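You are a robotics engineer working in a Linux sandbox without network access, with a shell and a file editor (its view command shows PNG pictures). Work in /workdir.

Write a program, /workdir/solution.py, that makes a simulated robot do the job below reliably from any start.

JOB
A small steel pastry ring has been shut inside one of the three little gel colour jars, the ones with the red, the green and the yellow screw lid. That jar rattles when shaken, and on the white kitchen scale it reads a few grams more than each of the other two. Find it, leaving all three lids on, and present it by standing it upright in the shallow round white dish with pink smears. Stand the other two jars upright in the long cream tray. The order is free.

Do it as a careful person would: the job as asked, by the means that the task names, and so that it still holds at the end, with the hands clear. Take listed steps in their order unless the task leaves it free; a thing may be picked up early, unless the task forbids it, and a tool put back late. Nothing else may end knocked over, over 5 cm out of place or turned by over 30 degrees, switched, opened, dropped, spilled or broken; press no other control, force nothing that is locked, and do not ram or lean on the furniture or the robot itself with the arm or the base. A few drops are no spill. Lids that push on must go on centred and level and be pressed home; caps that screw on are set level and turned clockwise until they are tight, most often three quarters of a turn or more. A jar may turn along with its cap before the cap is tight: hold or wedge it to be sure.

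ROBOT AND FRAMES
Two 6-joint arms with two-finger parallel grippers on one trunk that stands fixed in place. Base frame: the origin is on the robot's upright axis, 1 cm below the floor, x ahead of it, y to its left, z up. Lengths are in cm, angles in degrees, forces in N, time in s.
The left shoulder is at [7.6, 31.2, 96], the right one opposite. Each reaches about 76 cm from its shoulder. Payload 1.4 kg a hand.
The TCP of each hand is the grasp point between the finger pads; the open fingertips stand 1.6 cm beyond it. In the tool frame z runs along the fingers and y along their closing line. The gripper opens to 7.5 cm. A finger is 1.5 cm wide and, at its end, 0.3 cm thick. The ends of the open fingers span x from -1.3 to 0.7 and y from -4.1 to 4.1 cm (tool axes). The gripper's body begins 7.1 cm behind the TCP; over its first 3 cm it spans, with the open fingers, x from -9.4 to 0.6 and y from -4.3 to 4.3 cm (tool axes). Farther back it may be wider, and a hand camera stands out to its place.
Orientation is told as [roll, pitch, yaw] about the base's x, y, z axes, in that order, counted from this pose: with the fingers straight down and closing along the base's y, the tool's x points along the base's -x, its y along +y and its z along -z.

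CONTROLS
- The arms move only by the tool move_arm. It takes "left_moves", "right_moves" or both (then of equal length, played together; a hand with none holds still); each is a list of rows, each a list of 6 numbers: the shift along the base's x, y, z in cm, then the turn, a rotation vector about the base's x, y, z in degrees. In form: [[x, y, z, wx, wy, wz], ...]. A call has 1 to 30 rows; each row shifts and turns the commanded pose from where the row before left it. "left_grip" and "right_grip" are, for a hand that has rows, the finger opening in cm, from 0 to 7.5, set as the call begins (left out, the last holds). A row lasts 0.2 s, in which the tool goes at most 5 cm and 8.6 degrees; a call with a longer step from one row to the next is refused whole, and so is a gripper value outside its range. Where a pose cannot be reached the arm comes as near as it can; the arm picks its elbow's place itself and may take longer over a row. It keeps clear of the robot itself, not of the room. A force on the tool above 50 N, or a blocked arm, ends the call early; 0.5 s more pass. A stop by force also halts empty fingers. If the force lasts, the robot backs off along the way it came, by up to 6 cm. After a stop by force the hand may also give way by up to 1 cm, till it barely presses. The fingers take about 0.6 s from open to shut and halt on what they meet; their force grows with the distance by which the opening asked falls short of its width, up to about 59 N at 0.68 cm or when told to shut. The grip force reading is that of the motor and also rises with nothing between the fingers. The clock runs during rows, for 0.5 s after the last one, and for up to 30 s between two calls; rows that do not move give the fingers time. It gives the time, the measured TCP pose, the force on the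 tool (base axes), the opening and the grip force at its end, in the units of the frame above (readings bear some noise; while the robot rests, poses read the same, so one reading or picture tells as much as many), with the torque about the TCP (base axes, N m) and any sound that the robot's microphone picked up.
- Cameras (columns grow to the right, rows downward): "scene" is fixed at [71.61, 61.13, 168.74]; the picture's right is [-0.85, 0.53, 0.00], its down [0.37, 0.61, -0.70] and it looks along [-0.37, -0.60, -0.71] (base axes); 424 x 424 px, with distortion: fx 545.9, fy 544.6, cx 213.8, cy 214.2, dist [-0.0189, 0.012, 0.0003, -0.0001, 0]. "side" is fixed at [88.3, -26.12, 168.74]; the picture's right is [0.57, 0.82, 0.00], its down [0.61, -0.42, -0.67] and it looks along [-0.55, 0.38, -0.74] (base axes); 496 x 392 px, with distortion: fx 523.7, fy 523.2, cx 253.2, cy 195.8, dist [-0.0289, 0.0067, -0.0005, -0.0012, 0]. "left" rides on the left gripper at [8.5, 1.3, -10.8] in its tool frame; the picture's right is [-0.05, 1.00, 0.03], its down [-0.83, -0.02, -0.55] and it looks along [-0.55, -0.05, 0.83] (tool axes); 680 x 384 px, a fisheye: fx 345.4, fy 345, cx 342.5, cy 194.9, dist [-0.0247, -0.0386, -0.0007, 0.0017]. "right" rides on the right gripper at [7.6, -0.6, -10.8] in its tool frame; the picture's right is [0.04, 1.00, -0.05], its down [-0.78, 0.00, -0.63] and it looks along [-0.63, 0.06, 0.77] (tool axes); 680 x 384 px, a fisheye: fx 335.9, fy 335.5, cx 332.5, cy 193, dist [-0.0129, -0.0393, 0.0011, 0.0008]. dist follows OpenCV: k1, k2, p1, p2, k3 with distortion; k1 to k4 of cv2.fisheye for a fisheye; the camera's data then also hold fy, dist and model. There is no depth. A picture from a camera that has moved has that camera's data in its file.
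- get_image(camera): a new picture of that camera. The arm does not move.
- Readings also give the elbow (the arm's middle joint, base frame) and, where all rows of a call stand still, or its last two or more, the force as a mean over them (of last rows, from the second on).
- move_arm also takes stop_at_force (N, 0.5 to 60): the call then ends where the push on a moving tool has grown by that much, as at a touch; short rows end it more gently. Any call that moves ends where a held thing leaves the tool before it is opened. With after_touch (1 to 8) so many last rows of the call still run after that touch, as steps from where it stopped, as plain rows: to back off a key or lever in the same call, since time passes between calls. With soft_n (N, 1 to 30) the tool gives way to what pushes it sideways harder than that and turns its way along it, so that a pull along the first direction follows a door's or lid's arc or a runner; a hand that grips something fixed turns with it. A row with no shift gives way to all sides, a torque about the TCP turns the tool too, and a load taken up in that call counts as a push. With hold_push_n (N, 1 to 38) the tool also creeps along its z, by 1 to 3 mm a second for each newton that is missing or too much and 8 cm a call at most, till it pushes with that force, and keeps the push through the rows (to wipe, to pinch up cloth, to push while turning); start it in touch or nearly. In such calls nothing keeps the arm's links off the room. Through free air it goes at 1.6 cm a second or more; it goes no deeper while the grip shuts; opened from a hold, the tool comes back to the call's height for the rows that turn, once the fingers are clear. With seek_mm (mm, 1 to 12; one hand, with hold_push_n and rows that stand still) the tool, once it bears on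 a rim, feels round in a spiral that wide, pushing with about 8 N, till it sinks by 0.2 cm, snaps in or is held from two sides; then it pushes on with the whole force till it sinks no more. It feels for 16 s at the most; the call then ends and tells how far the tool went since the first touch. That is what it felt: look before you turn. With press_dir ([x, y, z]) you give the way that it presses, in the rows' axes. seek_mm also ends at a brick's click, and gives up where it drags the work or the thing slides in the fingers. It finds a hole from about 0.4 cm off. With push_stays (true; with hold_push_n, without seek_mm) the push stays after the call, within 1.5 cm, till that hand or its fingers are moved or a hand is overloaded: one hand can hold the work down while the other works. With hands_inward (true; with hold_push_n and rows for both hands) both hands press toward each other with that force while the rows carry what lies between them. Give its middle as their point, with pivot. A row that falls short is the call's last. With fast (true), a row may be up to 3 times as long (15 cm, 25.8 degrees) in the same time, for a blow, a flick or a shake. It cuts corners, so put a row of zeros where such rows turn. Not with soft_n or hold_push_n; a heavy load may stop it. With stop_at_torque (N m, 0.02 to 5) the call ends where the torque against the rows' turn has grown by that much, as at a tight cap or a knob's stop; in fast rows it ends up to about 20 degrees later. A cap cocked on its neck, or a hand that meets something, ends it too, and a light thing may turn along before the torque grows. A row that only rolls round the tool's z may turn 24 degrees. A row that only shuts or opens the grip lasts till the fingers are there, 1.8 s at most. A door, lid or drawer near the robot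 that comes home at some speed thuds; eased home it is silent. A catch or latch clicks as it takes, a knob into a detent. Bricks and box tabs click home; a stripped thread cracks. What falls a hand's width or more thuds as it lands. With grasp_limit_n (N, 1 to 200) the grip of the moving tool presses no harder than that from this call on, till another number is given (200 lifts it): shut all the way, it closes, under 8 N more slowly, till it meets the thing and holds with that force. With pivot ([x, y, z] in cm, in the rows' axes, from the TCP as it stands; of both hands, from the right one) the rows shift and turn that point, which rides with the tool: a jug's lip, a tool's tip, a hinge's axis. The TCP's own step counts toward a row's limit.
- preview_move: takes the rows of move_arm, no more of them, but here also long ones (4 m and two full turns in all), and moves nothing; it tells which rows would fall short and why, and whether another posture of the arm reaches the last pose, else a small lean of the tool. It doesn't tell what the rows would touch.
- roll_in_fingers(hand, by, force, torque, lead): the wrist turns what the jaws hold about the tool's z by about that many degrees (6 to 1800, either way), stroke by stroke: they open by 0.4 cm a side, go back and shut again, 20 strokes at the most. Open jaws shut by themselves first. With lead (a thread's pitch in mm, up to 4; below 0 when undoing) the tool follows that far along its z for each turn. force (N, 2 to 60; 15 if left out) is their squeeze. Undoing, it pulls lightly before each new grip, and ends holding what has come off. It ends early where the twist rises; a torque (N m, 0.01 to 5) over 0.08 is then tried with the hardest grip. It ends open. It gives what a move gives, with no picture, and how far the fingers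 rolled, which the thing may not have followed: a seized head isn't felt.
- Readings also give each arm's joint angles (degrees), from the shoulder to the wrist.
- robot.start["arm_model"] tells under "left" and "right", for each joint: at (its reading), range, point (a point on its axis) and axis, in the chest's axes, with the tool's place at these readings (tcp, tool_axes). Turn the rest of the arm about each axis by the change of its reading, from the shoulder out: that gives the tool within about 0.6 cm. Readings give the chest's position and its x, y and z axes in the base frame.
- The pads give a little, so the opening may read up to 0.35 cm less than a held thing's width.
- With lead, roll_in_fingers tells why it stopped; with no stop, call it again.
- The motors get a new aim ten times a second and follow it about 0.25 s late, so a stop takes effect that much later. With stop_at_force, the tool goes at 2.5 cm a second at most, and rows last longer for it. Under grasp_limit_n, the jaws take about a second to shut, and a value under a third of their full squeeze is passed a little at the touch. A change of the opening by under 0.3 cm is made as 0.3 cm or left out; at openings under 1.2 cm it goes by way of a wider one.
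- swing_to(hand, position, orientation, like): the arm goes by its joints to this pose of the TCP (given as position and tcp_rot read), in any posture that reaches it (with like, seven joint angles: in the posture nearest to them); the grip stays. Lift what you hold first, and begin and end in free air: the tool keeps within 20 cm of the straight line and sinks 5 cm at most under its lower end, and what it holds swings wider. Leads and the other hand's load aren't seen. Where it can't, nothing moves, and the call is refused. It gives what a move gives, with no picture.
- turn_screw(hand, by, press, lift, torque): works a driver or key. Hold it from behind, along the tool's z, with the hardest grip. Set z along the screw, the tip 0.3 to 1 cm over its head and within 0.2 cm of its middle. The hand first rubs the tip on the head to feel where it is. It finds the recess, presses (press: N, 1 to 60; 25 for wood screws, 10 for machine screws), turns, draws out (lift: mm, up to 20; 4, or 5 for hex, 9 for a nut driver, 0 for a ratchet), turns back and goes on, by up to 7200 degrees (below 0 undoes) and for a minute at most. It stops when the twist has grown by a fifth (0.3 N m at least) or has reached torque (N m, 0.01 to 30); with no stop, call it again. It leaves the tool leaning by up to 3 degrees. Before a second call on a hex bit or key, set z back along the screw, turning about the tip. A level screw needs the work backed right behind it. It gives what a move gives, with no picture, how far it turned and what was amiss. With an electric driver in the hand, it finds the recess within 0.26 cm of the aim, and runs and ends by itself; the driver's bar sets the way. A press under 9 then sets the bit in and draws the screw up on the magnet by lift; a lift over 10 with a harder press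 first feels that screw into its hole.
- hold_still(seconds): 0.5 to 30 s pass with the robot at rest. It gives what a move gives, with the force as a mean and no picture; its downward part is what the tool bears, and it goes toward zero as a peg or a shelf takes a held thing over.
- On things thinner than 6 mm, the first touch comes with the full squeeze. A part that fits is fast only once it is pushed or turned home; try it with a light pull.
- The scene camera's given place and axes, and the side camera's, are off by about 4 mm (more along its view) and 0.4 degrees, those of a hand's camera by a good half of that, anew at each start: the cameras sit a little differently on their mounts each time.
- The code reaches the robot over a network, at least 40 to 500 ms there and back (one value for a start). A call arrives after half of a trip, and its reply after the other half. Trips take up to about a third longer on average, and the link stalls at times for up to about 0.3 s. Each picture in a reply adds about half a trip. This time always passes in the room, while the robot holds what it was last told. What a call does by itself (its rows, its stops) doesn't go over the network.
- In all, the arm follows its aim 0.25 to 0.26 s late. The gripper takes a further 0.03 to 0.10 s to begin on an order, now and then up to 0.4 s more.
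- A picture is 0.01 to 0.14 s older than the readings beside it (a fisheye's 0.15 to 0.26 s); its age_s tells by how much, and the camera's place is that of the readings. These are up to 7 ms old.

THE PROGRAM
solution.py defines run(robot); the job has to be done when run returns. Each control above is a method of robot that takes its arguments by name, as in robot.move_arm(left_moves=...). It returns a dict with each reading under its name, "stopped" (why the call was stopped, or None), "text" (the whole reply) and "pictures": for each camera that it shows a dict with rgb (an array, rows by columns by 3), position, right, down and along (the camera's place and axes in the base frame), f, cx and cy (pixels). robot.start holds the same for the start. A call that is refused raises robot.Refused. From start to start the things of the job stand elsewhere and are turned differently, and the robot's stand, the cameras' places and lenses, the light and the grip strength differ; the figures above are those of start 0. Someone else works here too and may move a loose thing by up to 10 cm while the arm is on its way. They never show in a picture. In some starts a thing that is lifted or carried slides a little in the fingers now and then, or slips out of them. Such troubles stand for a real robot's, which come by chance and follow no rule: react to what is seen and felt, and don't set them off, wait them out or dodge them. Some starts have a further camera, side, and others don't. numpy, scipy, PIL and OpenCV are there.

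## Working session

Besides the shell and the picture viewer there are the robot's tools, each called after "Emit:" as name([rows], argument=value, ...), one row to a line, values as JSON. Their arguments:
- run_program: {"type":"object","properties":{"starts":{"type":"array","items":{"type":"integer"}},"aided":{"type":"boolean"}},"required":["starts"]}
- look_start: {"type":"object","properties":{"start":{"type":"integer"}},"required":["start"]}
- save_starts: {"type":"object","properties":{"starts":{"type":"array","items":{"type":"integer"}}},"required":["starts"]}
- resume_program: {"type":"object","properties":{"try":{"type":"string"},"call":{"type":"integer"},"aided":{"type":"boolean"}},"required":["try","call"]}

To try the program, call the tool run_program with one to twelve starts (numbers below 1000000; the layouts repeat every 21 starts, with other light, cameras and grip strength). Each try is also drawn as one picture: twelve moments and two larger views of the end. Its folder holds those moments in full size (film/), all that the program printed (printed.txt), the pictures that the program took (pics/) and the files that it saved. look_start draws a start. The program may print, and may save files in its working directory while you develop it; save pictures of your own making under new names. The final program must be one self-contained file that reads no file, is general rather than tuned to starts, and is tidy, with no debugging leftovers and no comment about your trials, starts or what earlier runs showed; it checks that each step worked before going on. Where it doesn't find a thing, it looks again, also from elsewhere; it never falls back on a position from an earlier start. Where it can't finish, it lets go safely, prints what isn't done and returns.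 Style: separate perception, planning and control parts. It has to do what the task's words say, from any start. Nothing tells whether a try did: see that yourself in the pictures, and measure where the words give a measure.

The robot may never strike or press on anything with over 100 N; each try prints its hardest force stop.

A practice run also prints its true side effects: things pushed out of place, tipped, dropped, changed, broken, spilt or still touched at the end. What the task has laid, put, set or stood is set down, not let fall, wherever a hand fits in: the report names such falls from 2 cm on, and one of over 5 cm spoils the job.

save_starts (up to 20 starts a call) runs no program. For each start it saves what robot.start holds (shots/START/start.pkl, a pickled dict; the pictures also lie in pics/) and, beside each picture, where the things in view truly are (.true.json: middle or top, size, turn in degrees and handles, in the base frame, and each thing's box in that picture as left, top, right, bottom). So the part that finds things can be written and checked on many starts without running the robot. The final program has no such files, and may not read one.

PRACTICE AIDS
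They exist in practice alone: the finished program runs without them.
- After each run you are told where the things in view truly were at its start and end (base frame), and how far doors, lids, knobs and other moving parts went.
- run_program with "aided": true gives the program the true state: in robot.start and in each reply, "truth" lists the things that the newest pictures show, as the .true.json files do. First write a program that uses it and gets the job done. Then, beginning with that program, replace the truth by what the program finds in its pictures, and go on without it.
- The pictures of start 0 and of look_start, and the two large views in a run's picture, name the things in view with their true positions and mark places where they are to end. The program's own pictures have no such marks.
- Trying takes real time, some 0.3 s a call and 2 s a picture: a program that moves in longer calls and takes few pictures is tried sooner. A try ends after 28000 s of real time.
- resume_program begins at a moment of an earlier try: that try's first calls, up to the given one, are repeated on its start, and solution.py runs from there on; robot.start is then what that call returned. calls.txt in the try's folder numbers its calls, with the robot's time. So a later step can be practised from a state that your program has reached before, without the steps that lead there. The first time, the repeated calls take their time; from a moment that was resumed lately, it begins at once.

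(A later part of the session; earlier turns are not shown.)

```bash
cd /workdir/dev; wc -l src/*.py; cat src/a_model.py src/c_plan.py
```

```text
  220 src/a_model.py
  147 src/b1_view.py
  109 src/b2_jar.py
   96 src/b3_flat.py
  146 src/b4_survey.py
   26 src/b5_close.py
   58 src/b6_display.py
  416 src/c_plan.py
  111 src/d_ctl.py
  271 src/e_job.py
 1600 total
"""Find the gel colour jar that hides the ring by weighing the jars, stand it in the dish and the others in the tray.

The file has five parts: the model of the things, perception, planning, control and the job's own logic.
Lengths are in cm and angles in degrees, in the robot's base frame.
"""
from contextlib import suppress
from dataclasses import dataclass, field, replace

import cv2
import numpy as np
from scipy import ndimage, optimize
from scipy.spatial.transform import Rotation

# ======================================================================================================
# Model of the things
# ======================================================================================================

UP = np.array([0.0, 0.0, 1.0])
FINGERS_DOWN = np.diag([-1.0, 1.0, -1.0])
HANDS = ("left", "right")
COLOURS = ("red", "green", "yellow")

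JAR_RADIUS = 1.8
JAR_HEIGHT = 4.5
LID_RADIUS = 1.5
LYING_TILT = 94.0
LID_LEVEL, BODY_LEVEL = 3.9, 1.0  # where the fingers can take a jar, above its foot


class Setback(Exception):
    """A step did not work; the job looks at the counter anew and goes on from what it sees."""


def unit(v):
    return v / np.linalg.norm(v, axis=-1, keepdims=True)


def heading(azimuth):
    """Level unit vector at this azimuth."""
    a = np.radians(azimuth)
    return np.stack([np.cos(a), np.sin(a), np.zeros_like(a)], axis=-1)


def azimuth_of(v):
    return np.degrees(np.arctan2(v[..., 1], v[..., 0]))


def axis_at(tilt, azimuth):
    return np.cos(np.radians(tilt)) * UP + np.sin(np.radians(tilt)) * heading(azimuth)


def turn_matrix(turn):
    return Rotation.from_rotvec(turn, degrees=True).as_matrix()


def turn_between(axes_from, axes_to):
    return Rotation.from_matrix(axes_to @ axes_from.T).as_rotvec(degrees=True)


def tool_axes(azimuth, pitch):
    """Tool axes (columns) with a level closing line and the fingers raised by pitch toward azimuth."""
    azimuth, pitch = np.broadcast_arrays(azimuth, np.radians(pitch))
    ahead, sin, cos = heading(azimuth), np.sin(pitch)[..., None], np.cos(pitch)[..., None]
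    return np.stack([-cos * ahead - sin * UP, np.cross(UP, ahead), sin * ahead - cos * UP], axis=-1)


@dataclass(frozen=True)
class Pose:
    """One pose, or an array of them."""
    position: np.ndarray
    axes: np.ndarray

    def __getitem__(self, index):
        return Pose(self.position[index], self.axes[index])

    def shifted(self, shift):
        return Pose(self.position + shift, self.axes)

    def toward(self, other, share):
        return Pose(self.position + share * (other.position - self.position),
                    turn_matrix(share * turn_between(self.axes, other.axes)) @ self.axes)

    def gap_to(self, other):
        """Distance and angle to another pose."""
        return np.linalg.norm(other.position - self.position), np.linalg.norm(turn_between(self.axes, other.axes))


@dataclass(frozen=True)
class Posture:
    """An arm as its readings tell it."""
    tool: Pose
    elbow: np.ndarray
    opening: float


def posture_in(reply, hand):
    turn = Rotation.from_euler("xyz", reply[hand + "_tcp_rot"], degrees=True).as_matrix()
    tool = Pose(np.array(reply[hand + "_position"], float), turn @ FINGERS_DOWN)
    return Posture(tool, np.array(reply[hand + "_elbow"], float), reply[hand + "_opening"])


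@dataclass(frozen=True)
class Shape:
    """A low, wide thing whose outline is a rectangle with round corners."""
    half_length: float
    half_width: float
    corner: float
    rim: float  # height of the outline
    floor: float  # height at which a jar stands on it
    wall: float  # width of the raised border


SHAPES = {
    "dish": Shape(4.95, 4.95, 4.95, 1.4, 0.3, 1.6),
    "tray": Shape(10.75, 5.75, 1.0, 1.4, 0.3, 0.8),
    "scale": Shape(11.0, 8.5, 2.0, 1.8, 1.8, 0.5),
}
THINGS = (*COLOURS, *SHAPES)


@dataclass(frozen=True)
class Flat:
    """The dish, the tray or the scale as it stands; yaw is the azimuth of its long side."""
    shape: Shape
    centre: np.ndarray
    yaw: float

    def _axes(self):
        return heading(np.array([self.yaw, self.yaw + 90.0]))[:, :2]

    def to_base(self, local):
        return self.centre + np.asarray(local, float) @ self._axes()

    def to_local(self, points):
        return (points[..., :2] - self.centre) @ self._axes().T

    def outside_by(self, points):
        """Signed level distance from the outline, negative within it."""
        s = self.shape
        d = np.abs(self.to_local(points)) - [s.half_length - s.corner, s.half_width - s.corner]
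        return np.linalg.norm(np.maximum(d, 0), axis=-1) + np.minimum(d.max(axis=-1), 0) - s.corner


@dataclass(frozen=True)
class Jar:
    middle: np.ndarray
    axis: np.ndarray  # from the foot to the lid

    def at_level(self, level):
        return self.middle + (level - JAR_HEIGHT / 2) * self.axis

    def in_tool(self, pose):
        return Jar((self.middle - pose.position) @ pose.axes, self.axis @ pose.axes)

    def in_base(self, pose):
        return Jar(pose.position + pose.axes @ self.middle, pose.axes @ self.axis)

    @property
    def foot(self):
        return self.at_level(0.0)

    @property
    def lid(self):
        return self.at_level(LID_LEVEL)

    @property
    def lowest(self):
        lean = np.linalg.norm(self.axis[:2])
        return min(self.foot[2] - JAR_RADIUS * lean, self.at_level(JAR_HEIGHT)[2] - LID_RADIUS * lean)

    @property
    def tilt(self):
        return np.degrees(np.arccos(np.clip(self.axis[2], -1, 1)))

    @property
    def upright(self):
        return self.tilt < 10.0


@dataclass
class World:
    counter: float = None  # height of the counter's top
    jars: dict = field(default_factory=dict)
    flats: dict = field(default_factory=dict)
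    area: np.ndarray = ()  # corners of the part of the counter in which the things have been seen
    bare: np.ndarray = None  # points in that area with nothing on them

    def flat_under(self, point, margin=0.0):
        """Name of the flat thing that has this point at least margin within its outline, or None."""
        return next((name for name, flat in self.flats.items() if flat.outside_by(point) < -margin), None)

    def step_at(self, point):
        """How much higher than on the counter a jar stands at this point."""
        name = self.flat_under(point)
        return SHAPES[name].floor if name else 0.0

    def floor_at(self, point):
        return self.counter + self.step_at(point)

    def has(self, name):
        return name in self.jars or name in self.flats

    def point(self, name):
        """A jar's middle, or the centre of a flat thing's rim."""
        if name in self.jars:
            return self.jars[name].middle
        return np.append(self.flats[name].centre, self.counter + SHAPES[name].rim)

    def place(self, name):
        return self.point(name)[:2]

    def joined(self, other, names):
        """This world with the named things as the other one has them."""
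        return replace(self, jars={**self.jars, **{n: other.jars[n] for n in names if n in other.jars}},
                       flats={**self.flats, **{n: other.flats[n] for n in names if n in other.flats}})

    def without(self, colour):
        return replace(self, jars={c: jar for c, jar in self.jars.items() if c != colour})


# ======================================================================================================
# Planning
# ======================================================================================================

OPENING = 5.8  # finger opening on the way to and from a jar
CARRY_HEIGHT = 3.9  # of a carried jar's foot over the counter: above the rims, yet low
PITCHES = np.arange(10.0, 59.0, 2.0)
SWINGS = np.array([0.0, -12.0, 12.0, -25.0, 25.0, -40.0, 40.0, -60.0, 60.0])  # hand's azimuth against the arm's
EXTRA_MOVE_COST = 5.0
CLEAR_RISE, NEAR_RISE = 7.5, 3.5  # heights over a grasp: clear of all things, and close enough to aim


class ArmGeometry:
    """What one arm can reach, the room that its hand takes up, and how far its readings are off."""

    def __init__(self, start, hand):
        model = start["arm_model"][hand]
        points = np.array(model["point"]) + start["chest position"]
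        shoulder, elbow, wrist = points[1], points[3], points[4]
        yaw_axis = np.array(model["axis"][5])
        knuckle = points[5] + yaw_axis * ((wrist - points[5]) @ yaw_axis)
        self.base = points[0] * [1, 1, 0]
        self.shoulder = np.array([np.linalg.norm((shoulder - self.base)[:2]), shoulder[2]])
        self.links = [np.linalg.norm(v) for v in (elbow - shoulder, wrist - elbow, knuckle - wrist)]
        self.elbow_straight = model["at"][3] - np.degrees(np.arccos(unit(elbow - shoulder) @ unit(wrist - elbow)))
        self.tcp_offset = np.array(model["tool_axes"]) @ (np.array(model["tcp"]) + start["chest position"] - knuckle)
        self.ranges = np.array(model["range"])[[1, 3, 4, 5, 6]]
        pose, picture = posture_in(start, hand).tool, start["pictures"][hand]
        self.lens = pose.axes.T @ (picture["position"] - pose.position)
        self.gaze = pose.axes.T @ picture["along"]
        self.offset, self.skew = np.zeros(3), np.eye(3)  # from reading to truth: in base axes, in tool axes

    def true_pose(self, reading):
        return Pose(reading.position + self.offset, reading.axes @ self.skew)

    def reading_at(self, pose):
        return Pose(pose.position - self.offset, pose.axes @ self.skew.T)

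    def azimuth(self, point):
        return azimuth_of(point[..., :2] - self.base[:2])

    def reaches(self, poses, spare=1.0):
        """Whether the poses lie within the joints' ranges, with more to spare the larger spare is."""
        upper, fore, last = self.links
        reading = self.reading_at(poses)
        knuckle = reading.position - reading.axes @ self.tcp_offset - self.base
        out = heading(azimuth_of(knuckle))
        tool_x, tool_z = reading.axes[..., 0], reading.axes[..., 2]
        pitch = np.arctan2((tool_z * out).sum(-1), -tool_z[..., 2])
        yaw = np.arcsin(np.clip((tool_z * np.cross(UP, out)).sum(-1), -1, 1))
        unrolled = -np.cos(pitch)[..., None] * out - np.sin(pitch)[..., None] * UP
        roll = np.arctan2((tool_x * np.cross(tool_z, unrolled)).sum(-1), (tool_x * unrolled).sum(-1))
        ahead = (knuckle * out).sum(-1) - self.shoulder[0] - last * np.sin(pitch)
        above = knuckle[..., 2] - self.shoulder[1] + last * np.cos(pitch)
        span = np.hypot(ahead, above)
        bend = np.arccos(np.clip((span ** 2 - upper ** 2 - fore ** 2) / (2 * upper * fore), -1, 1))
        lean = np.arctan2(ahead, above) - np.arctan2(fore * np.sin(bend), upper + fore * np.cos(bend))
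        elbow = bend + np.radians(self.elbow_straight)
        joints = np.degrees(np.stack([lean, elbow, np.pi - pitch - lean - elbow, yaw + np.pi / 2, roll], axis=-1))
        within = (joints > self.ranges[:, 0] + 3 * spare) & (joints < self.ranges[:, 1] - 3 * spare)
        return within.all(axis=-1) & (span < upper + fore - 0.5 * spare)

    def hand_balls(self):
        """Balls that cover the shut hand and its camera: x, y, z in tool axes, radius, and the side a finger opens to."""
        finger = ((0.2, 1.3, 0.3), (-0.6, 1.3, 0.3), (0.2, 0.2, 0.45), (-1.3, 0.2, 0.4), (0.0, -1.2, 0.7),
                  (-2.2, -1.2, 0.5), (-0.3, -2.8, 1.0), (-3.6, -2.8, 0.7), (-0.6, -4.6, 1.35), (-6.0, -4.6, 0.9))
        balls = [[x, side * radius, z, radius, side] for side in (-1, 1) for x, z, radius in finger]
        balls += [[-8.4, y, -8.1, 1.3, 0] for y in (-3.3, -1.1, 1.1, 3.3)]
        camera = self.lens - 1.1 * self.gaze
        return np.array(balls + [[*camera, 1.7, 0], [*(camera - [2.5, 0, 0]), 0.8, 0], [-10.0, 0.0, -16.5, 3.5, 0]])


def free_room(world, points):
    """Distance from each point to the nearest known thing, the counter included."""
    height = points[..., 2] - world.counter
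    room = height
    for flat in world.flats.values():
        s, outside = flat.shape, flat.outside_by(points)
        off_wall = np.maximum(np.abs(outside + s.wall / 2) - s.wall / 2, 0)
        room = np.minimum(room, np.hypot(off_wall, np.maximum(height - s.rim, 0)))
        room = np.minimum(room, np.hypot(np.maximum(outside, 0), np.maximum(height - s.floor, 0)))
    for jar in world.jars.values():
        along = (points - jar.middle) @ jar.axis
        across = np.linalg.norm(points - jar.middle - along[..., None] * jar.axis, axis=-1)
        radius = np.where(along > 0.2, LID_RADIUS, JAR_RADIUS)
        room = np.minimum(room, np.hypot(np.maximum(across - radius, 0), np.maximum(np.abs(along) - JAR_HEIGHT / 2, 0)))
    return room


def stand_off(geometry, grasp, rise):
    """A pose on the hand's way to and from a grasp: higher by rise, and nearer to the arm's base along the jaws."""
    inward, closing = -0.6 * heading(geometry.azimuth(grasp.position)), grasp.axes[..., 1]
    return grasp.shifted(rise * (UP + inward - closing * (closing * inward).sum(axis=-1, keepdims=True)))


def rise_to_clear(world, pose):
    return world.floor_at(pose.position) + LID_LEVEL + CLEAR_RISE - pose.position[2]


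def hand_room(geometry, world, poses, opening):
    """The least room around the hand in each pose. The fingertips are aimed by sight, so theirs counts threefold."""
    balls = geometry.hand_balls()
    opened = balls[:, :3] + np.multiply.outer(opening, np.outer(balls[:, 4], [0.0, 0.5, 0.0]))
    centres = poses.position[..., None, :] + opened @ np.swapaxes(poses.axes, -1, -2)
    return ((free_room(world, centres) - balls[:, 3]) * np.where(balls[:, 2] > 1.0, 3.0, 1.0)).min(axis=-1)


def pose_costs(geometry, world, poses, opening=OPENING):
    """How awkward it is to take or leave a jar with the hand in each of these poses."""
    poses = Pose(np.broadcast_to(poses.position, poses.axes.shape[:-1]), poses.axes)
    costs, possible = np.full(poses.axes.shape[:-2], np.inf), geometry.reaches(poses, 0.8)
    way = [stand_off(geometry, poses[possible], rise) for rise in (0.0, NEAR_RISE / 2, NEAR_RISE)]
    opening = np.broadcast_to(opening, possible.shape)[possible]
    room = np.min([hand_room(geometry, world, pose, opening) for pose in way], axis=0)
    reached = [np.all([geometry.reaches(pose, spare) for pose in (way[0], way[-1], way[0].shifted(CARRY_HEIGHT * UP))], axis=0)
               for spare in (0.8, 1.6, 2.6)]
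    cost = 12.0 * np.maximum(1.3 - room, 0) ** 2 + 2.0 * ~reached[1] + 0.7 * ~reached[2]
    costs[possible] = np.where(reached[0] & (room > 0.15), cost, np.inf)
    return costs


def upright_costs(geometry, world, spot, pitches=PITCHES):
    """For a jar that stands at spot: the least cost at each pitch, and the hand's azimuth that gives it."""
    position = np.append(spot[:2], world.floor_at(spot) + LID_LEVEL)
< truncated lines 357-366 >
def spots_on(world, name):
    """Free places for a jar on a flat thing, each with a cost that grows away from the best ones."""
    flat = world.flats[name]
    if name == "dish":
        local = [((0.0, 0.0), 0.0)]
    elif name == "tray":
        local = [((s, 0.0), ((abs(s) - 4.5) / 1.8) ** 2) for s in np.arange(-6.0, 6.1, 1.5)]
    else:
        local = [((s, t), (s * s + t * t) / 16.0) for s in (-3.5, 0.0, 3.5) for t in (-3.5, 0.0, 3.5)]
    return [(flat.to_base(p), cost) for p, cost in local if keeps_apart(world, flat.to_base(p), 5.5)]


def spots_on_counter(world):
    """Bare places on the counter where a jar can wait, with a cost for being near to other things."""
    room = np.min([flat.outside_by(world.bare) for flat in world.flats.values()]
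                  + [np.linalg.norm(world.bare - jar.middle[:2], axis=1) - 4.0 for jar in world.jars.values()], axis=0)
    return [(spot, max(4.5 - r, 0) ** 2) for spot, r in zip(world.bare, room) if r > JAR_RADIUS + 1.2]


@dataclass(frozen=True)
class Move:
    """One hand takes a jar and stands it on the flat thing named by goal, or at spot on the counter."""
    cost: float
    hand: str
    axes: np.ndarray
    goal: str
    spot: np.ndarray


def plan_move(geometries, world, colour, goal):
    """The next move that brings a jar toward its goal: straight there, or to where a new grasp gets it there."""
    others = world.without(colour)

    def costs_at(spot):
        return {hand: upright_costs(geometries[hand], others, spot) for hand in HANDS}

    def best_move(taking, leaving, name):
        moves = []
        for spot, spot_cost, costs in leaving:
            for hand in HANDS:
                total = taking[hand][0] + costs[hand][0] + spot_cost
                k = total.argmin()
                moves.append(Move(total[k], hand, tool_axes(taking[hand][1][k], PITCHES[k]), name, spot))
        return min(moves, key=lambda move: move.cost, default=Move(np.inf, None, None, name, None))

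    here = costs_at(world.jars[colour].middle)
    ends = [(spot, cost, costs_at(spot)) for spot, cost in spots_on(others, goal)] if goal else []
    best = best_move(here, ends, goal)
    if best.cost > EXTRA_MOVE_COST:
        for spot, cost in spots_on_counter(others):
            stop = costs_at(spot)
            first = best_move(here, [(spot, cost, stop)], None)
            total = first.cost + (EXTRA_MOVE_COST + best_move(stop, ends, goal).cost if goal else 0.0)
            if total < best.cost:
                best = replace(first, cost=total)
    return best if np.isfinite(best.cost) else None


def plan_release(geometry, world, spots, pitch):
    """The best of the spots for a jar that is held at this pitch, with the tool axes there; None if none will do."""
    options = []
    for spot, spot_cost in spots:
        cost, azimuth = upright_costs(geometry, world, spot, np.array([pitch]))
        options.append((cost[0] + spot_cost, spot, tool_axes(azimuth[0], pitch)))
    best = min(options, key=lambda option: option[0], default=(np.inf,))
    return best[1:] if np.isfinite(best[0]) else None


def lifted(world, pose, jar):
    """The pose of a hand that holds this jar, raised until the jar's lowest point is at the carrying height."""
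    return pose.shifted((world.counter + CARRY_HEIGHT - jar.lowest) * UP)


def holding_at(held, axes, spot, height):
    """The hand's pose that has the held jar (given in tool axes) over spot, with its lowest point at this height."""
    jar = held.in_base(Pose(np.zeros(3), axes))
    return Pose(np.append(spot - jar.middle[:2], height - jar.lowest), axes)


def carry_costs(geometry, world, begin, vias, end):
    """For each point to go by: the way's length, and more where it is tight, near the counter's edge or out of reach."""
    shares = np.linspace(0.0, 1.0, 25)
    weights = [np.interp(shares, [0.0, 0.5, 1.0], corner)[:, None] for corner in np.eye(3)]
    points = weights[0] * begin.position + weights[1] * vias[:, None] + weights[2] * end.position
    way = Pose(points, np.array([begin.toward(end, share).axes for share in shares]))
    tight = np.maximum(1.5 - hand_room(geometry, world, way, 2 * LID_RADIUS), 0)
    for jar in world.jars.values():
        tight = np.maximum(tight, 2.5 + 2 * JAR_RADIUS - np.linalg.norm(points[..., :2] - jar.middle[:2], axis=-1))
    front_x, front_y = np.transpose(sorted((flat.centre for flat in world.flats.values()), key=lambda centre: centre[1]))
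    edgeward = np.maximum(np.interp(points[..., 1], front_y, front_x) - points[..., 0], 0)
    first, second = np.linalg.norm(vias - begin.position, axis=1), np.linalg.norm(end.position - vias, axis=1)
    return (first + second + 0.2 * np.abs(first - second) + 30.0 * tight.max(axis=1) ** 2
            + (3.0 * tight ** 2 + 0.4 * edgeward + 200.0 * ~geometry.reaches(way, 0.5)).sum(axis=1))


def plan_carry(geometry, world, begin, end):
    """The cost and the poses of a way from begin to end that keeps the hand and its jar off the other things."""
    halfway, steps = begin.toward(end, 0.5), np.arange(-16.0, 16.1, 2.0)
    rise = abs(end.position[2] - begin.position[2]) / 2
    vias = halfway.position + np.array([[x, y, rise] for x in steps for y in steps])
    costs = carry_costs(geometry, world, begin, vias, end)
    return costs.min(), [begin, Pose(vias[costs.argmin()], halfway.axes), end]


# ---- A jar that has fallen over ----

MOST_LEAN = 18.0  # a jar that is let go with this lean still rocks onto its foot
FINGERTIP = np.array([0.2, 0.0, 1.3])


@dataclass(frozen=True)
class Holds:
    """Ways to hold a jar that lies with its middle at the origin and its lid toward x."""
    poses: Pose
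    openings: np.ndarray
    costs: np.ndarray
    lean_costs: np.ndarray  # of standing a jar up that is held by one hold (row) as if it were by another (column)


def make_holds():
    """Holds by the lid, by the body and by the two ends, which get shallower as the fingers point farther ahead."""
    lying, rows = Jar(np.zeros(3), axis_at(LYING_TILT, 0.0)), []
    kinds = (  # hand's azimuth, its pitches, fingertips' level and their heights over the axis, opening, cost
        (0.0, (-74, -13), 3.4, (-0.65, 0.0), 5.2, 0.0), (180.0, (14, 75), 3.4, (-0.65, 0.0), 5.2, 0.0),
        (0.0, (-74, 63), 0.9, (-0.8, 0.1), 5.4, 1.0), (180.0, (-42, 75), 0.8, (-0.8, 0.1), 5.4, 1.0),
        (90.0, (-42, 63), 2.25, (-0.3, 0.9), 6.4, 2.0), (-90.0, (-42, 63), 2.25, (-0.3, 0.9), 6.4, 2.0))
    for kind, (azimuth, pitches, level, heights, opening, cost) in enumerate(kinds):
        for pitch in np.arange(*pitches, 4.0):
            axes, height = tool_axes(azimuth, pitch), np.interp(pitch, (44.0, 60.0), heights)
            position = lying.at_level(level) + height * UP - axes @ FINGERTIP
            rows.append((position, axes, opening, cost + ((height - heights[0]) / 0.35) ** 2, kind, pitch))
    positions, axes, openings, costs, kind, pitch = map(np.array, zip(*rows))
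    leans = np.abs(pitch[:, None] - pitch)
    lean_costs = np.where((kind[:, None] == kind) & (leans <= MOST_LEAN), (leans / 10.0) ** 2, np.inf)
    return Holds(Pose(positions, axes), openings, costs, lean_costs)


HOLDS = make_holds()


@dataclass(frozen=True)
class Turnover:
    """One hand takes a fallen jar and leaves it as placed: standing, or lying better for the next grasp."""
    cost: float
    hand: str
    opening: float
    grasp: Pose
    held: Jar  # in tool axes
    release: Pose
    placed: Jar


def holding_poses(geometry, world, jar, rolls):
    """For each hold on a jar that lies or stands so: the least cost of the rolls about its axis, and that pose."""
    angles = [(azimuth_of(jar.axis), jar.tilt, roll) for roll in rolls]
    turns = Rotation.from_euler("ZYZ", angles, degrees=True).as_matrix() @ turn_matrix([0.0, -LYING_TILT, 0.0])
    poses = Pose(jar.middle + np.einsum("rij,hj->hri", turns, HOLDS.poses.position), turns @ HOLDS.poses.axes[:, None])
    costs = pose_costs(geometry, world, poses, HOLDS.openings[:, None]) + (poses.axes[..., 2, 1] / 0.2) ** 2
    best = np.arange(len(costs)), costs.argmin(axis=1)
    return costs[best], poses[best]


def resting_places(geometries, world, near):
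    """Where and how a hand may leave a fallen jar: the hand, each hold's cost till the jar stands, its pose, the jar."""
    spots = spots_on(world, "tray") + [(spot, cost) for spot, cost in spots_on(world, "scale") if cost == 0.0]
    for spot, cost in sorted(spots_on_counter(world), key=lambda option: option[1]):
        if all(np.linalg.norm(spot - taken) > 3.5 for taken, _ in spots):
            spots.append((spot, cost))

    def placements(axes, rolls):
        for spot, spot_cost in spots:
            cost = 0.5 * spot_cost + np.linalg.norm(spot - near) / 15.0
            for axis in axes:
                jar = Jar(np.append(spot, world.floor_at(spot) - Jar(np.zeros(3), axis).lowest), axis)
                yield jar, cost, {hand: holding_poses(geometries[hand], world, jar, rolls) for hand in HANDS}

    places = []
    for jar, cost, holds in placements([UP], np.arange(0.0, 360.0, 15.0)):
        for hand, (costs, poses) in holds.items():
            leaning = HOLDS.lean_costs + costs
            places.append((hand, HOLDS.costs + cost + leaning.min(axis=1), poses[leaning.argmin(axis=1)], jar))
    to_stand = {hand: np.min([place[1] for place in places if place[0] == hand], axis=0, initial=np.inf) for hand in HANDS}
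    for jar, cost, holds in placements([axis_at(LYING_TILT, azimuth) for azimuth in range(0, 360, 20)], [0.0]):
        cost += EXTRA_MOVE_COST + min((holds[hand][0] + to_stand[hand]).min() for hand in HANDS)
        places += [(hand, HOLDS.costs + cost + costs, poses, jar) for hand, (costs, poses) in holds.items()]
    return places


def plan_turnover(geometries, world, colour):
    """The next step in standing a fallen jar up again; None if no hand gets at it."""
    others, fallen, options = world.without(colour), world.jars[colour], []
    places = resting_places(geometries, others, world.place(colour))
    rolls = (0.0, -10.0, 10.0) if fallen.tilt > 80.0 else np.arange(0.0, 360.0, 10.0)
    for askew in (0.0, -12.0, 12.0, -24.0, 24.0):  # the closing fingers turn the jar straight
        jar = Jar(fallen.middle, turn_matrix(askew * UP) @ fallen.axis)
        grasps = {hand: holding_poses(geometries[hand], others, jar, rolls) for hand in HANDS}
        for hand, costs, poses, placed in places:
            total = grasps[hand][0] + costs + (askew / 10.0) ** 2
            k = total.argmin()
            if np.isfinite(total[k]):
                grasp = grasps[hand][1][k]
                options.append(Turnover(total[k], hand, HOLDS.openings[k], grasp, jar.in_tool(grasp), poses[k], placed))

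    def cost_with_way(option):
        way_cost, _ = plan_carry(geometries[option.hand], others, lifted(world, option.grasp, fallen),
                                 lifted(world, option.release, option.placed))
        return option.cost + 0.1 * way_cost

    return min(sorted(options, key=lambda option: option.cost)[:15], key=cost_with_way, default=None)


# ---- Where to look from ----

def within_reach(geometry, pose, spare=1.0):
    """The pose, with the fingers raised outward as far as the arm needs to get there."""
    across = np.cross(heading(geometry.azimuth(pose.position)), UP)
    for angle in np.arange(0.0, 60.0, 1.0):
        axes = turn_matrix(angle * across) @ pose.axes
        if geometry.reaches(Pose(pose.position, axes), spare):
            return Pose(pose.position, axes)
    raise Setback("a place is out of the arm's reach")


LOOKOUTS = ((21.0, 6.0, 15.0, 14.0, 31.0), (24.0, 8.0, 21.0, 35.0, 22.0), (22.0, -6.0, 22.0, 0.0, 18.0),
            (36.0, 8.0, 18.0, 50.0, 28.0))  # ahead of the arm's base, aside, above its shoulder, turned inward, pitch


def lookout_pose(geometry, ahead, aside, rise, inward, pitch):
    """A pose beside the work from which the hand's camera overlooks the counter, however it sits on its bracket."""
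    side = np.sign(geometry.base[1])
    gaze = tool_axes(0.0, pitch) @ geometry.gaze
    over_tcp = np.degrees(np.arctan2(-geometry.gaze[0], geometry.gaze[2]) - np.arctan2(geometry.lens[0], -geometry.lens[2]))
    axes = tool_axes(-side * inward - azimuth_of(gaze), pitch - 0.6 * over_tcp)
    return within_reach(geometry, Pose(geometry.base + [ahead, aside * side, geometry.shoulder[1] + rise], axes), 1.5)


def reading_poses(geometry, point):
    """Poses from which the hand's camera sees a point at close range past the fingers, each from another side."""
    poses = []
    for aside, swing in ((6.0, 0.0), (0.0, 0.0), (-6.0, 0.0), (5.0, 30.0), (-5.0, -30.0), (11.0, 0.0), (-11.0, 0.0)):
        axes = tool_axes(geometry.azimuth(point) + swing, np.arange(0.0, 36.0, 3.0))
        positions = point - axes @ [0.0, aside, 10.5]
        poses += [Pose(positions[k], axes[k]) for k in np.flatnonzero(geometry.reaches(Pose(positions, axes), 1.5))[:1]]
    return poses


# ---- The order of the work ----

def stands_on(world, colour, name):
    """Whether the jar stands upright on the floor of this flat thing."""
    jar, flat = world.jars[colour], world.flats[name]
    return jar.upright and flat.outside_by(jar.middle) < -(flat.shape.wall + JAR_RADIUS - 0.4)


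def heavy_jar(weights):
    """The colour of the jar with the ring, as far as the weights so far tell; else None."""
    ranked = sorted(weights, key=weights.get, reverse=True)
    lead = weights[ranked[0]] - weights[ranked[1]] if len(ranked) > 1 else 0
    return ranked[0] if lead >= (1 if len(ranked) == len(COLOURS) else 4) else None


def next_errand(world, weights):
    """A jar's colour and what is next for it: "raise", "read", or a flat thing's name or None (the counter) to go to."""
    heavy, scale = heavy_jar(weights), world.flats["scale"]
    on = {name: [c for c in COLOURS if world.flats[name].outside_by(world.point(c)) < 1.0] for name in SHAPES}
    fallen = [colour for colour in COLOURS if not world.jars[colour].upright]
    unweighed = [colour for colour in COLOURS if colour not in weights]
    if fallen:
        return fallen[0], "raise"
    if len(on["scale"]) == 1 and on["scale"][0] in unweighed:
        colour = on["scale"][0]
        off_display = abs(scale.to_local(world.point(colour))[0]) < DISPLAY_FROM_CENTRE - 3.5
        return colour, "read" if stands_on(world, colour, "scale") and off_display else "scale"
    if heavy and not stands_on(world, heavy, "dish"):
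        intruders = [colour for colour in on["dish"] if colour != heavy]
        return (intruders[0], None) if intruders else (heavy, "dish")
    if on["scale"]:
        colour = max(on["scale"], key=lambda c: c in weights)
        return colour, "tray" if colour in weights else None
    if unweighed:
        return min(unweighed, key=lambda c: scale.outside_by(world.point(c))), "scale"
    return next(((c, "tray") for c in COLOURS if c != heavy and not stands_on(world, c, "tray")), None)
```

```bash
cd /workdir/dev; cat src/d_ctl.py
```

```text
# ======================================================================================================
# Control
# ======================================================================================================

GRIP_FORCE = 30.0
ROW_TIME = 0.2
FREE_SPEED, CARRY_SPEED, NEAR_SPEED = 18.0, 8.0, 5.0  # cm a second


def steps_between(begin, poses, speed):
    """Poses one row apart on the straight lines from begin through the poses."""
    for end in poses:
        distance, angle = begin.gap_to(end)
        count = int(np.ceil(max(distance / (speed * ROW_TIME), angle / min(0.5 * speed, 6.0), 1)))
        yield from [begin.toward(end, (k + 1) / count) for k in range(count)]
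        begin = end


class Arm:
    """Moves one arm to true poses in the base frame and keeps its newest readings."""

    def __init__(self, robot, hand):
        self.robot, self.hand, self.reply = robot, hand, robot.start
        self.geometry = ArmGeometry(robot.start, hand)
        self._commanded = self.reading

    @property
    def posture(self):
        return posture_in(self.reply, self.hand)

    @property
    def reading(self):
        return self.posture.tool

    @property
    def pose(self):
        return self.geometry.true_pose(self.reading)

    @property
    def command(self):
        return self.geometry.true_pose(self._commanded)

    @property
    def opening(self):
        return self.reply[self.hand + "_opening"]

    @property
    def holds_jar(self):
        return 2.0 < self.opening < 2 * JAR_RADIUS + 0.4 and self.reply[self.hand + "_gripper_force"] > 5.0

    def _send(self, rows, **options):
        try:
            self.reply = self.robot.move_arm(**{self.hand + "_moves": np.asarray(rows, float).tolist()}, **options)
        except self.robot.Refused as refusal:
            raise Setback(f"the {self.hand} arm refused a move ({refusal})") from refusal

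    def grip(self, opening):
        self._send(np.zeros((1, 6)), grasp_limit_n=GRIP_FORCE, **{self.hand + "_grip": opening})
        if self.reply["stopped"]:
            self._commanded = self.reading

    def follow(self, poses, speed, spare=0.15):
        """Goes through the poses on straight lines; the fingers rise a little wherever the wrist needs it."""
        steps = [within_reach(self.geometry, step, spare) for step in steps_between(self.command, poses, speed)]
        steps = [self._commanded, *steps_between(self._commanded, map(self.geometry.reading_at, steps), 1.2 * speed)]
        rows = [np.append(b.position - a.position, turn_between(a.axes, b.axes)) for a, b in zip(steps, steps[1:])]
        for first in range(0, len(rows), 30):
            self._send(rows[first:first + 30])
            self._commanded = steps[min(first + 30, len(rows))]
            distance, angle = self._commanded.gap_to(self.reading)
            if self.reply["stopped"] or "out of reach" in self.reply["text"] or distance > 3.0 or angle > 8.0:
                self._commanded = self.reading
                raise Setback(f"the {self.hand} arm stopped short ({self.reply['stopped'] or 'pose not reached'})")

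    def travel(self, pose):
        self.follow([pose], FREE_SPEED, spare=0.6)

    def settle(self, pose, tolerance, axes=(1, 1, 1)):
        """Takes out what the joints' friction has left between the hand and the pose, along the chosen base axes."""
        for _ in range(3):
            now = self.pose
            miss = (pose.position - now.position) * axes
            aim = Pose(self.command.position + miss, pose.axes @ now.axes.T @ self.command.axes)
            if (np.linalg.norm(miss) < tolerance and now.gap_to(pose)[1] < 1.5) or aim.gap_to(pose)[0] > 2.0:
                return
            self.follow([aim], NEAR_SPEED)

    def carry(self, poses):
        """Goes from the first pose through the others, in short stretches that each make up for the arm's sag."""
        self.settle(poses[0], 0.4, axes=UP)
        steps = list(steps_between(poses[0], poses[1:], CARRY_SPEED))
        for first in range(0, len(steps), 3):
            sag = np.clip(self.command.position[2] - self.pose.position[2], 0.0, 1.6)
            self.follow([step.shifted(sag * UP) for step in steps[first:first + 3]], 1.5 * CARRY_SPEED)
            if not self.holds_jar:
                raise Setback("the jar slipped out of the fingers")

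    def lower_to_touch(self, lowest):
        """Goes down in small steps until the hand no longer follows; False if it gets below lowest first."""
        step, lag = 0.35, 0.0
        while self.pose.position[2] > lowest:
            before = self.pose.position[2]
            self.follow([self.command.shifted(-step * UP)], NEAR_SPEED)
            sunk = before - self.pose.position[2]
            lag = lag + step - sunk if sunk < 0.7 * step else 0.0
            if lag > 0.5:
                self.follow([self.command.shifted(step * UP)], NEAR_SPEED)
                return True
        return False
```

```bash
cd /workdir/dev; cat src/e_job.py
```

```text
# ======================================================================================================
# The job
# ======================================================================================================

MOST_ERRANDS = 70
MOST_SETBACKS = 25


class Job:
    """Looks, runs one errand, and looks again, until the pictures show the job as done."""

    def __init__(self, robot):
        self.robot = robot
        self.arms = {hand: Arm(robot, hand) for hand in HANDS}
        self.geometries = {hand: arm.geometry for hand, arm in self.arms.items()}
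        self.world = World()
        self.weights = {}
        self.turned_back = False  # whether the last approach ended because something had moved

    # ---- Looking ----

    def view(self, camera):
        picture = self.robot.get_image(camera=camera)["pictures"][camera]
        return make_view(camera, picture, {hand: arm.posture for hand, arm in self.arms.items()})

    def close_view(self, arm):
        return self.view(arm.hand).corrected(turn_between(arm.reading.axes, arm.pose.axes), arm.geometry.offset)

    def look_over_counter(self):
        """Finds all things with both hands out of the way, from further lookouts if the first doesn't show them all."""
        found = set()
        for lookout in LOOKOUTS:
            for arm in self.arms.values():
                self.withdraw(arm, lookout)
            views = {camera: self.view(camera) for camera in self.robot.start["pictures"]}
            result = survey(views, self.world, COLOURS)
            seen = result.world
            if not seen.jars:
                continue
            for hand, arm in self.arms.items():
                correction = result.views[hand].pose.axes @ views[hand].pose.axes.T
                arm.geometry.skew = turn_matrix(turn_between(np.eye(3), correction) @ arm.reading.axes)
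            self.world = seen.joined(self.world, [name for name in THINGS if not seen.has(name)])
            found.update(filter(seen.has, THINGS))
            if len(found) == len(THINGS):
                return
        raise Setback("not found: " + ", ".join(name for name in THINGS if name not in found))

    def watch(self, arm, colours):
        """Looks with all cameras but the working hand's. Returns the things that they see, and those that have moved."""
        views = {camera: self.view(camera) for camera in self.robot.start["pictures"] if camera != arm.hand}
        result, known = survey(views, self.world, colours), self.world
        seen = [name for name in result.groups if np.linalg.norm(result.world.place(name) - known.place(name)) < 13.0]
        moved = [name for name in seen if result.shows_moved(name, known)]
        self.world = known.joined(result.world, moved)
        return seen, moved

    def aim_at_jar(self, arm, colour, doubt):
        """Corrects the hand's readings by where its camera sees the jar. Returns by how much, or None if it doesn't."""
        jar = self.world.jars[colour]
        seen = spot_jar(self.close_view(arm), colour, jar, doubt)
        if seen is None:
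            return None
        arm.geometry.offset += jar.middle - seen.middle
        return np.linalg.norm(jar.middle - seen.middle)

    def aim_at_flat(self, arm, view, name):
        """Corrects the hand's readings by where its view shows a flat thing. Returns the rim's pose there, or None."""
        rim = spot_flat(view, self.world.flats[name], self.world.counter)
        if rim is not None:
            arm.geometry.offset += self.world.point(name) - rim.position
        return rim

    # ---- Handling ----

    def withdraw(self, arm, lookout=LOOKOUTS[0]):
        """Takes an empty hand up from among the things, and then to a lookout."""
        if arm.opening < OPENING - 0.5:
            arm.grip(OPENING)
        pose = arm.pose
        if self.world.counter is None:
            arm.travel(pose.shifted(max(arm.geometry.shoulder[1] + 6.0 - pose.position[2], 0.0) * UP))
        else:
            rise = rise_to_clear(self.world, pose)
            if rise > 1.0:
                arm.follow([stand_off(arm.geometry, pose, rise)], CARRY_SPEED)
        goal = lookout_pose(arm.geometry, *lookout)
        distance, angle = arm.command.gap_to(goal)
        if distance > 2.0 or angle > 6.0:
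            arm.travel(goal)

    def plan(self, colour, goal):
        move = plan_move(self.geometries, self.world, colour, goal)
        if move is None:
            raise Setback(f"no hand can bring the {colour} jar to the {goal or 'counter'}")
        return move

    def approach(self, arm, colour, grasp):
        """Brings the open hand high over a grasp, and makes sure that nothing has moved meanwhile."""
        if abs(arm.opening - OPENING) > 0.5:
            arm.grip(OPENING)
        arm.travel(stand_off(arm.geometry, grasp, rise_to_clear(self.world, grasp)))
        _, moved = self.watch(arm, COLOURS)
        self.turned_back = bool(moved) and not self.turned_back
        if self.turned_back:
            raise Setback("moved meanwhile: " + ", ".join(moved))
        self.aim_at_jar(arm, colour, 1.3)

    def close_in(self, arm, colour, goal, tolerance):
        """Goes to a pose near the jar, and corrects until the hand's camera shows the jar where it should be."""
        arm.follow([goal], NEAR_SPEED)
        for _ in range(3):
            correction = self.aim_at_jar(arm, colour, 0.8)
            if correction is None:
                raise Setback(f"the {colour} jar is not where it was")
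            arm.settle(goal, tolerance)
            if correction < 0.5:
                return

    def pick(self, arm, colour, grasp):
        """Grasps the jar and lifts it. Returns it in tool axes."""
        jar = self.world.jars[colour]
        self.close_in(arm, colour, stand_off(arm.geometry, grasp, NEAR_RISE), 0.5)
        self.close_in(arm, colour, grasp, 0.15)
        arm.grip(0.0)
        if not arm.holds_jar:
            raise Setback(f"the fingers missed the {colour} jar")
        arm.follow([lifted(self.world, Pose(arm.pose.position, grasp.axes), jar)], NEAR_SPEED)
        held = jar.in_tool(grasp)
        return self.see_held(arm, self.close_view(arm), colour, Jar(held.middle * [1, 0, 1], unit(held.axis * [1, 0, 1])))

    def see_held(self, arm, view, colour, held):
        """The held jar in tool axes, as the hand's view shows it now; it may have slid from where it was."""
        seen = spot_jar(view, colour, held.in_base(arm.pose), 0.5)
        return held if seen is None else seen.in_tool(arm.pose)

    def carry(self, arm, colour, held, axes, spot):
        begin = lifted(self.world, arm.pose, held.in_base(arm.pose))
        end = holding_at(held, axes, spot, self.world.counter + CARRY_HEIGHT)
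        arm.carry(plan_carry(arm.geometry, self.world.without(colour), begin, end)[1])

    def set_down(self, arm, held, axes, spot, doubt):
        """Lowers the held jar onto spot, feeling for the floor from doubt above it on, and lets go."""
        resting = holding_at(held, axes, spot, self.world.floor_at(spot))
        above = resting.shifted(doubt * UP)
        arm.follow([resting.shifted((arm.command.position[2] - resting.position[2] - 0.3) * UP), above], NEAR_SPEED)
        arm.settle(above, 0.3, axes=(1, 1, 0))
        if not arm.lower_to_touch(resting.position[2] - doubt - 1.4):
            raise Setback("the jar met nothing to stand on")
        arm.grip(OPENING)

    def deliver(self, arm, colour, held, move):
        """Stands the held jar on the move's goal, wherever that is by now; failing that, on the counter."""
        pitch, goal = np.degrees(np.arccos(-move.axes[2, 2])), move.goal
        others = [c for c in COLOURS if c != colour]
        self.watch(arm, others)
        for _ in range(4):
            world = self.world.without(colour)
            release = plan_release(arm.geometry, world, spots_on(world, goal), pitch) if goal else None
            if release is None:
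                spots = [(spot, cost + np.linalg.norm(spot - move.spot)) for spot, cost in spots_on_counter(world)]
                goal, release = None, plan_release(arm.geometry, world, spots, pitch)
            spot, axes = release or (self.world.place(colour), move.axes)
            self.carry(arm, colour, held, axes, spot)
            seen, moved = self.watch(arm, others)
            view = self.close_view(arm)
            held = self.see_held(arm, view, colour, held)
            if not moved and (goal is None or self.aim_at_flat(arm, view, goal) or goal in seen):
                break
            goal = goal if moved else None
        self.set_down(arm, held, axes, spot, 1.1)

    def shift_jar(self, colour, goal):
        """Makes one move that brings a standing jar to its goal, or nearer to it."""
        move = self.plan(colour, goal)
        arm = self.arms[move.hand]
        self.approach(arm, colour, Pose(self.world.jars[colour].lid, move.axes))
        move = self.plan(colour, goal)
        if move.hand == arm.hand:
            self.deliver(arm, colour, self.pick(arm, colour, Pose(self.world.jars[colour].lid, move.axes)), move)

    def raise_jar(self, colour):
        """Makes one move that stands a fallen jar up, or lays it so that the next move can."""
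        turnover = plan_turnover(self.geometries, self.world, colour)
        if turnover is None:
            raise Setback(f"no hand gets at the fallen {colour} jar")
        arm, axes, spot = self.arms[turnover.hand], turnover.release.axes, turnover.placed.middle[:2]
        self.approach(arm, colour, turnover.grasp)
        held = self.pick(arm, colour, turnover.grasp)
        self.carry(arm, colour, held, axes, spot)
        view = self.close_view(arm)
        held = self.see_held(arm, view, colour, held)
        self.aim_at_flat(arm, view, min(SHAPES, key=lambda name: self.world.flats[name].outside_by(spot)))
        self.set_down(arm, held, axes, spot, 1.8)

    def read_scale(self):
        """The grams on the scale's display, once two pictures from different sides agree on them."""
        scale, readings = self.world.flats["scale"], []
        for end in (1, -1):
            display = np.append(scale.to_base([-end * DISPLAY_FROM_CENTRE, 0.0]), self.world.counter + scale.shape.rim)
            arm = min(self.arms.values(), key=lambda arm: np.linalg.norm(arm.geometry.base - display))
            for pose in reading_poses(arm.geometry, display):
                arm.travel(pose)
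                view = self.close_view(arm)
                rim = self.aim_at_flat(arm, view, "scale")
                if rim is not None:
                    top = end * rim.axes[:, 0]
                    grams = read_display(view, rim.position - DISPLAY_FROM_CENTRE * top, azimuth_of(top))
                    if grams and grams in readings:
                        return grams
                    readings.append(grams)
            self.withdraw(arm)
        raise Setback("the scale's display can't be read")

    def let_go(self):
        """Stands down whatever a hand still holds, right where it is."""
        for arm in self.arms.values():
            if arm.holds_jar:
                arm.lower_to_touch(self.world.counter + LID_LEVEL - 2.5)
                arm.grip(OPENING)

    # ---- From start to end ----

    def run_errand(self):
        """Looks at the counter and does what comes next. Returns False if nothing is left to do."""
        self.let_go()
        self.look_over_counter()
        errand = next_errand(self.world, self.weights)
        if errand is None:
            return False
        colour, goal = errand
        if goal == "raise":
            self.raise_jar(colour)
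        elif goal == "read":
            self.weights[colour] = self.read_scale()
            print(f"The {colour} jar weighs {self.weights[colour]} g.")
            if len(self.weights) == len(COLOURS) and heavy_jar(self.weights) is None:
                self.weights = {}
                raise Setback("no jar weighs more than both others")
        else:
            self.shift_jar(colour, goal)
        return True

    def undone(self):
        heavy = heavy_jar(self.weights)
        if heavy is None:
            return "the jar with the ring isn't found, and the jars aren't sorted"
        goals = {colour: "dish" if colour == heavy else "tray" for colour in COLOURS}
        return ", ".join(f"the {colour} jar isn't in the {goal}" for colour, goal in goals.items()
                         if not stands_on(self.world, colour, goal)) or "the last check is missing"

    def run(self):
        setbacks = 0
        for _ in range(MOST_ERRANDS):
            try:
                if not self.run_errand():
                    print(f"Done: the {heavy_jar(self.weights)} jar stands in the dish, the other two in the tray.")
                    return
            except Setback as setback:
                print(f"Setback: {setback}.")
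                setbacks += 1
                if setbacks == MOST_SETBACKS:
                    break
        with suppress(Setback):
            self.let_go()
            self.look_over_counter()
        print(f"Not done: {self.undone()}.")


def run(robot):
    Job(robot).run()
```

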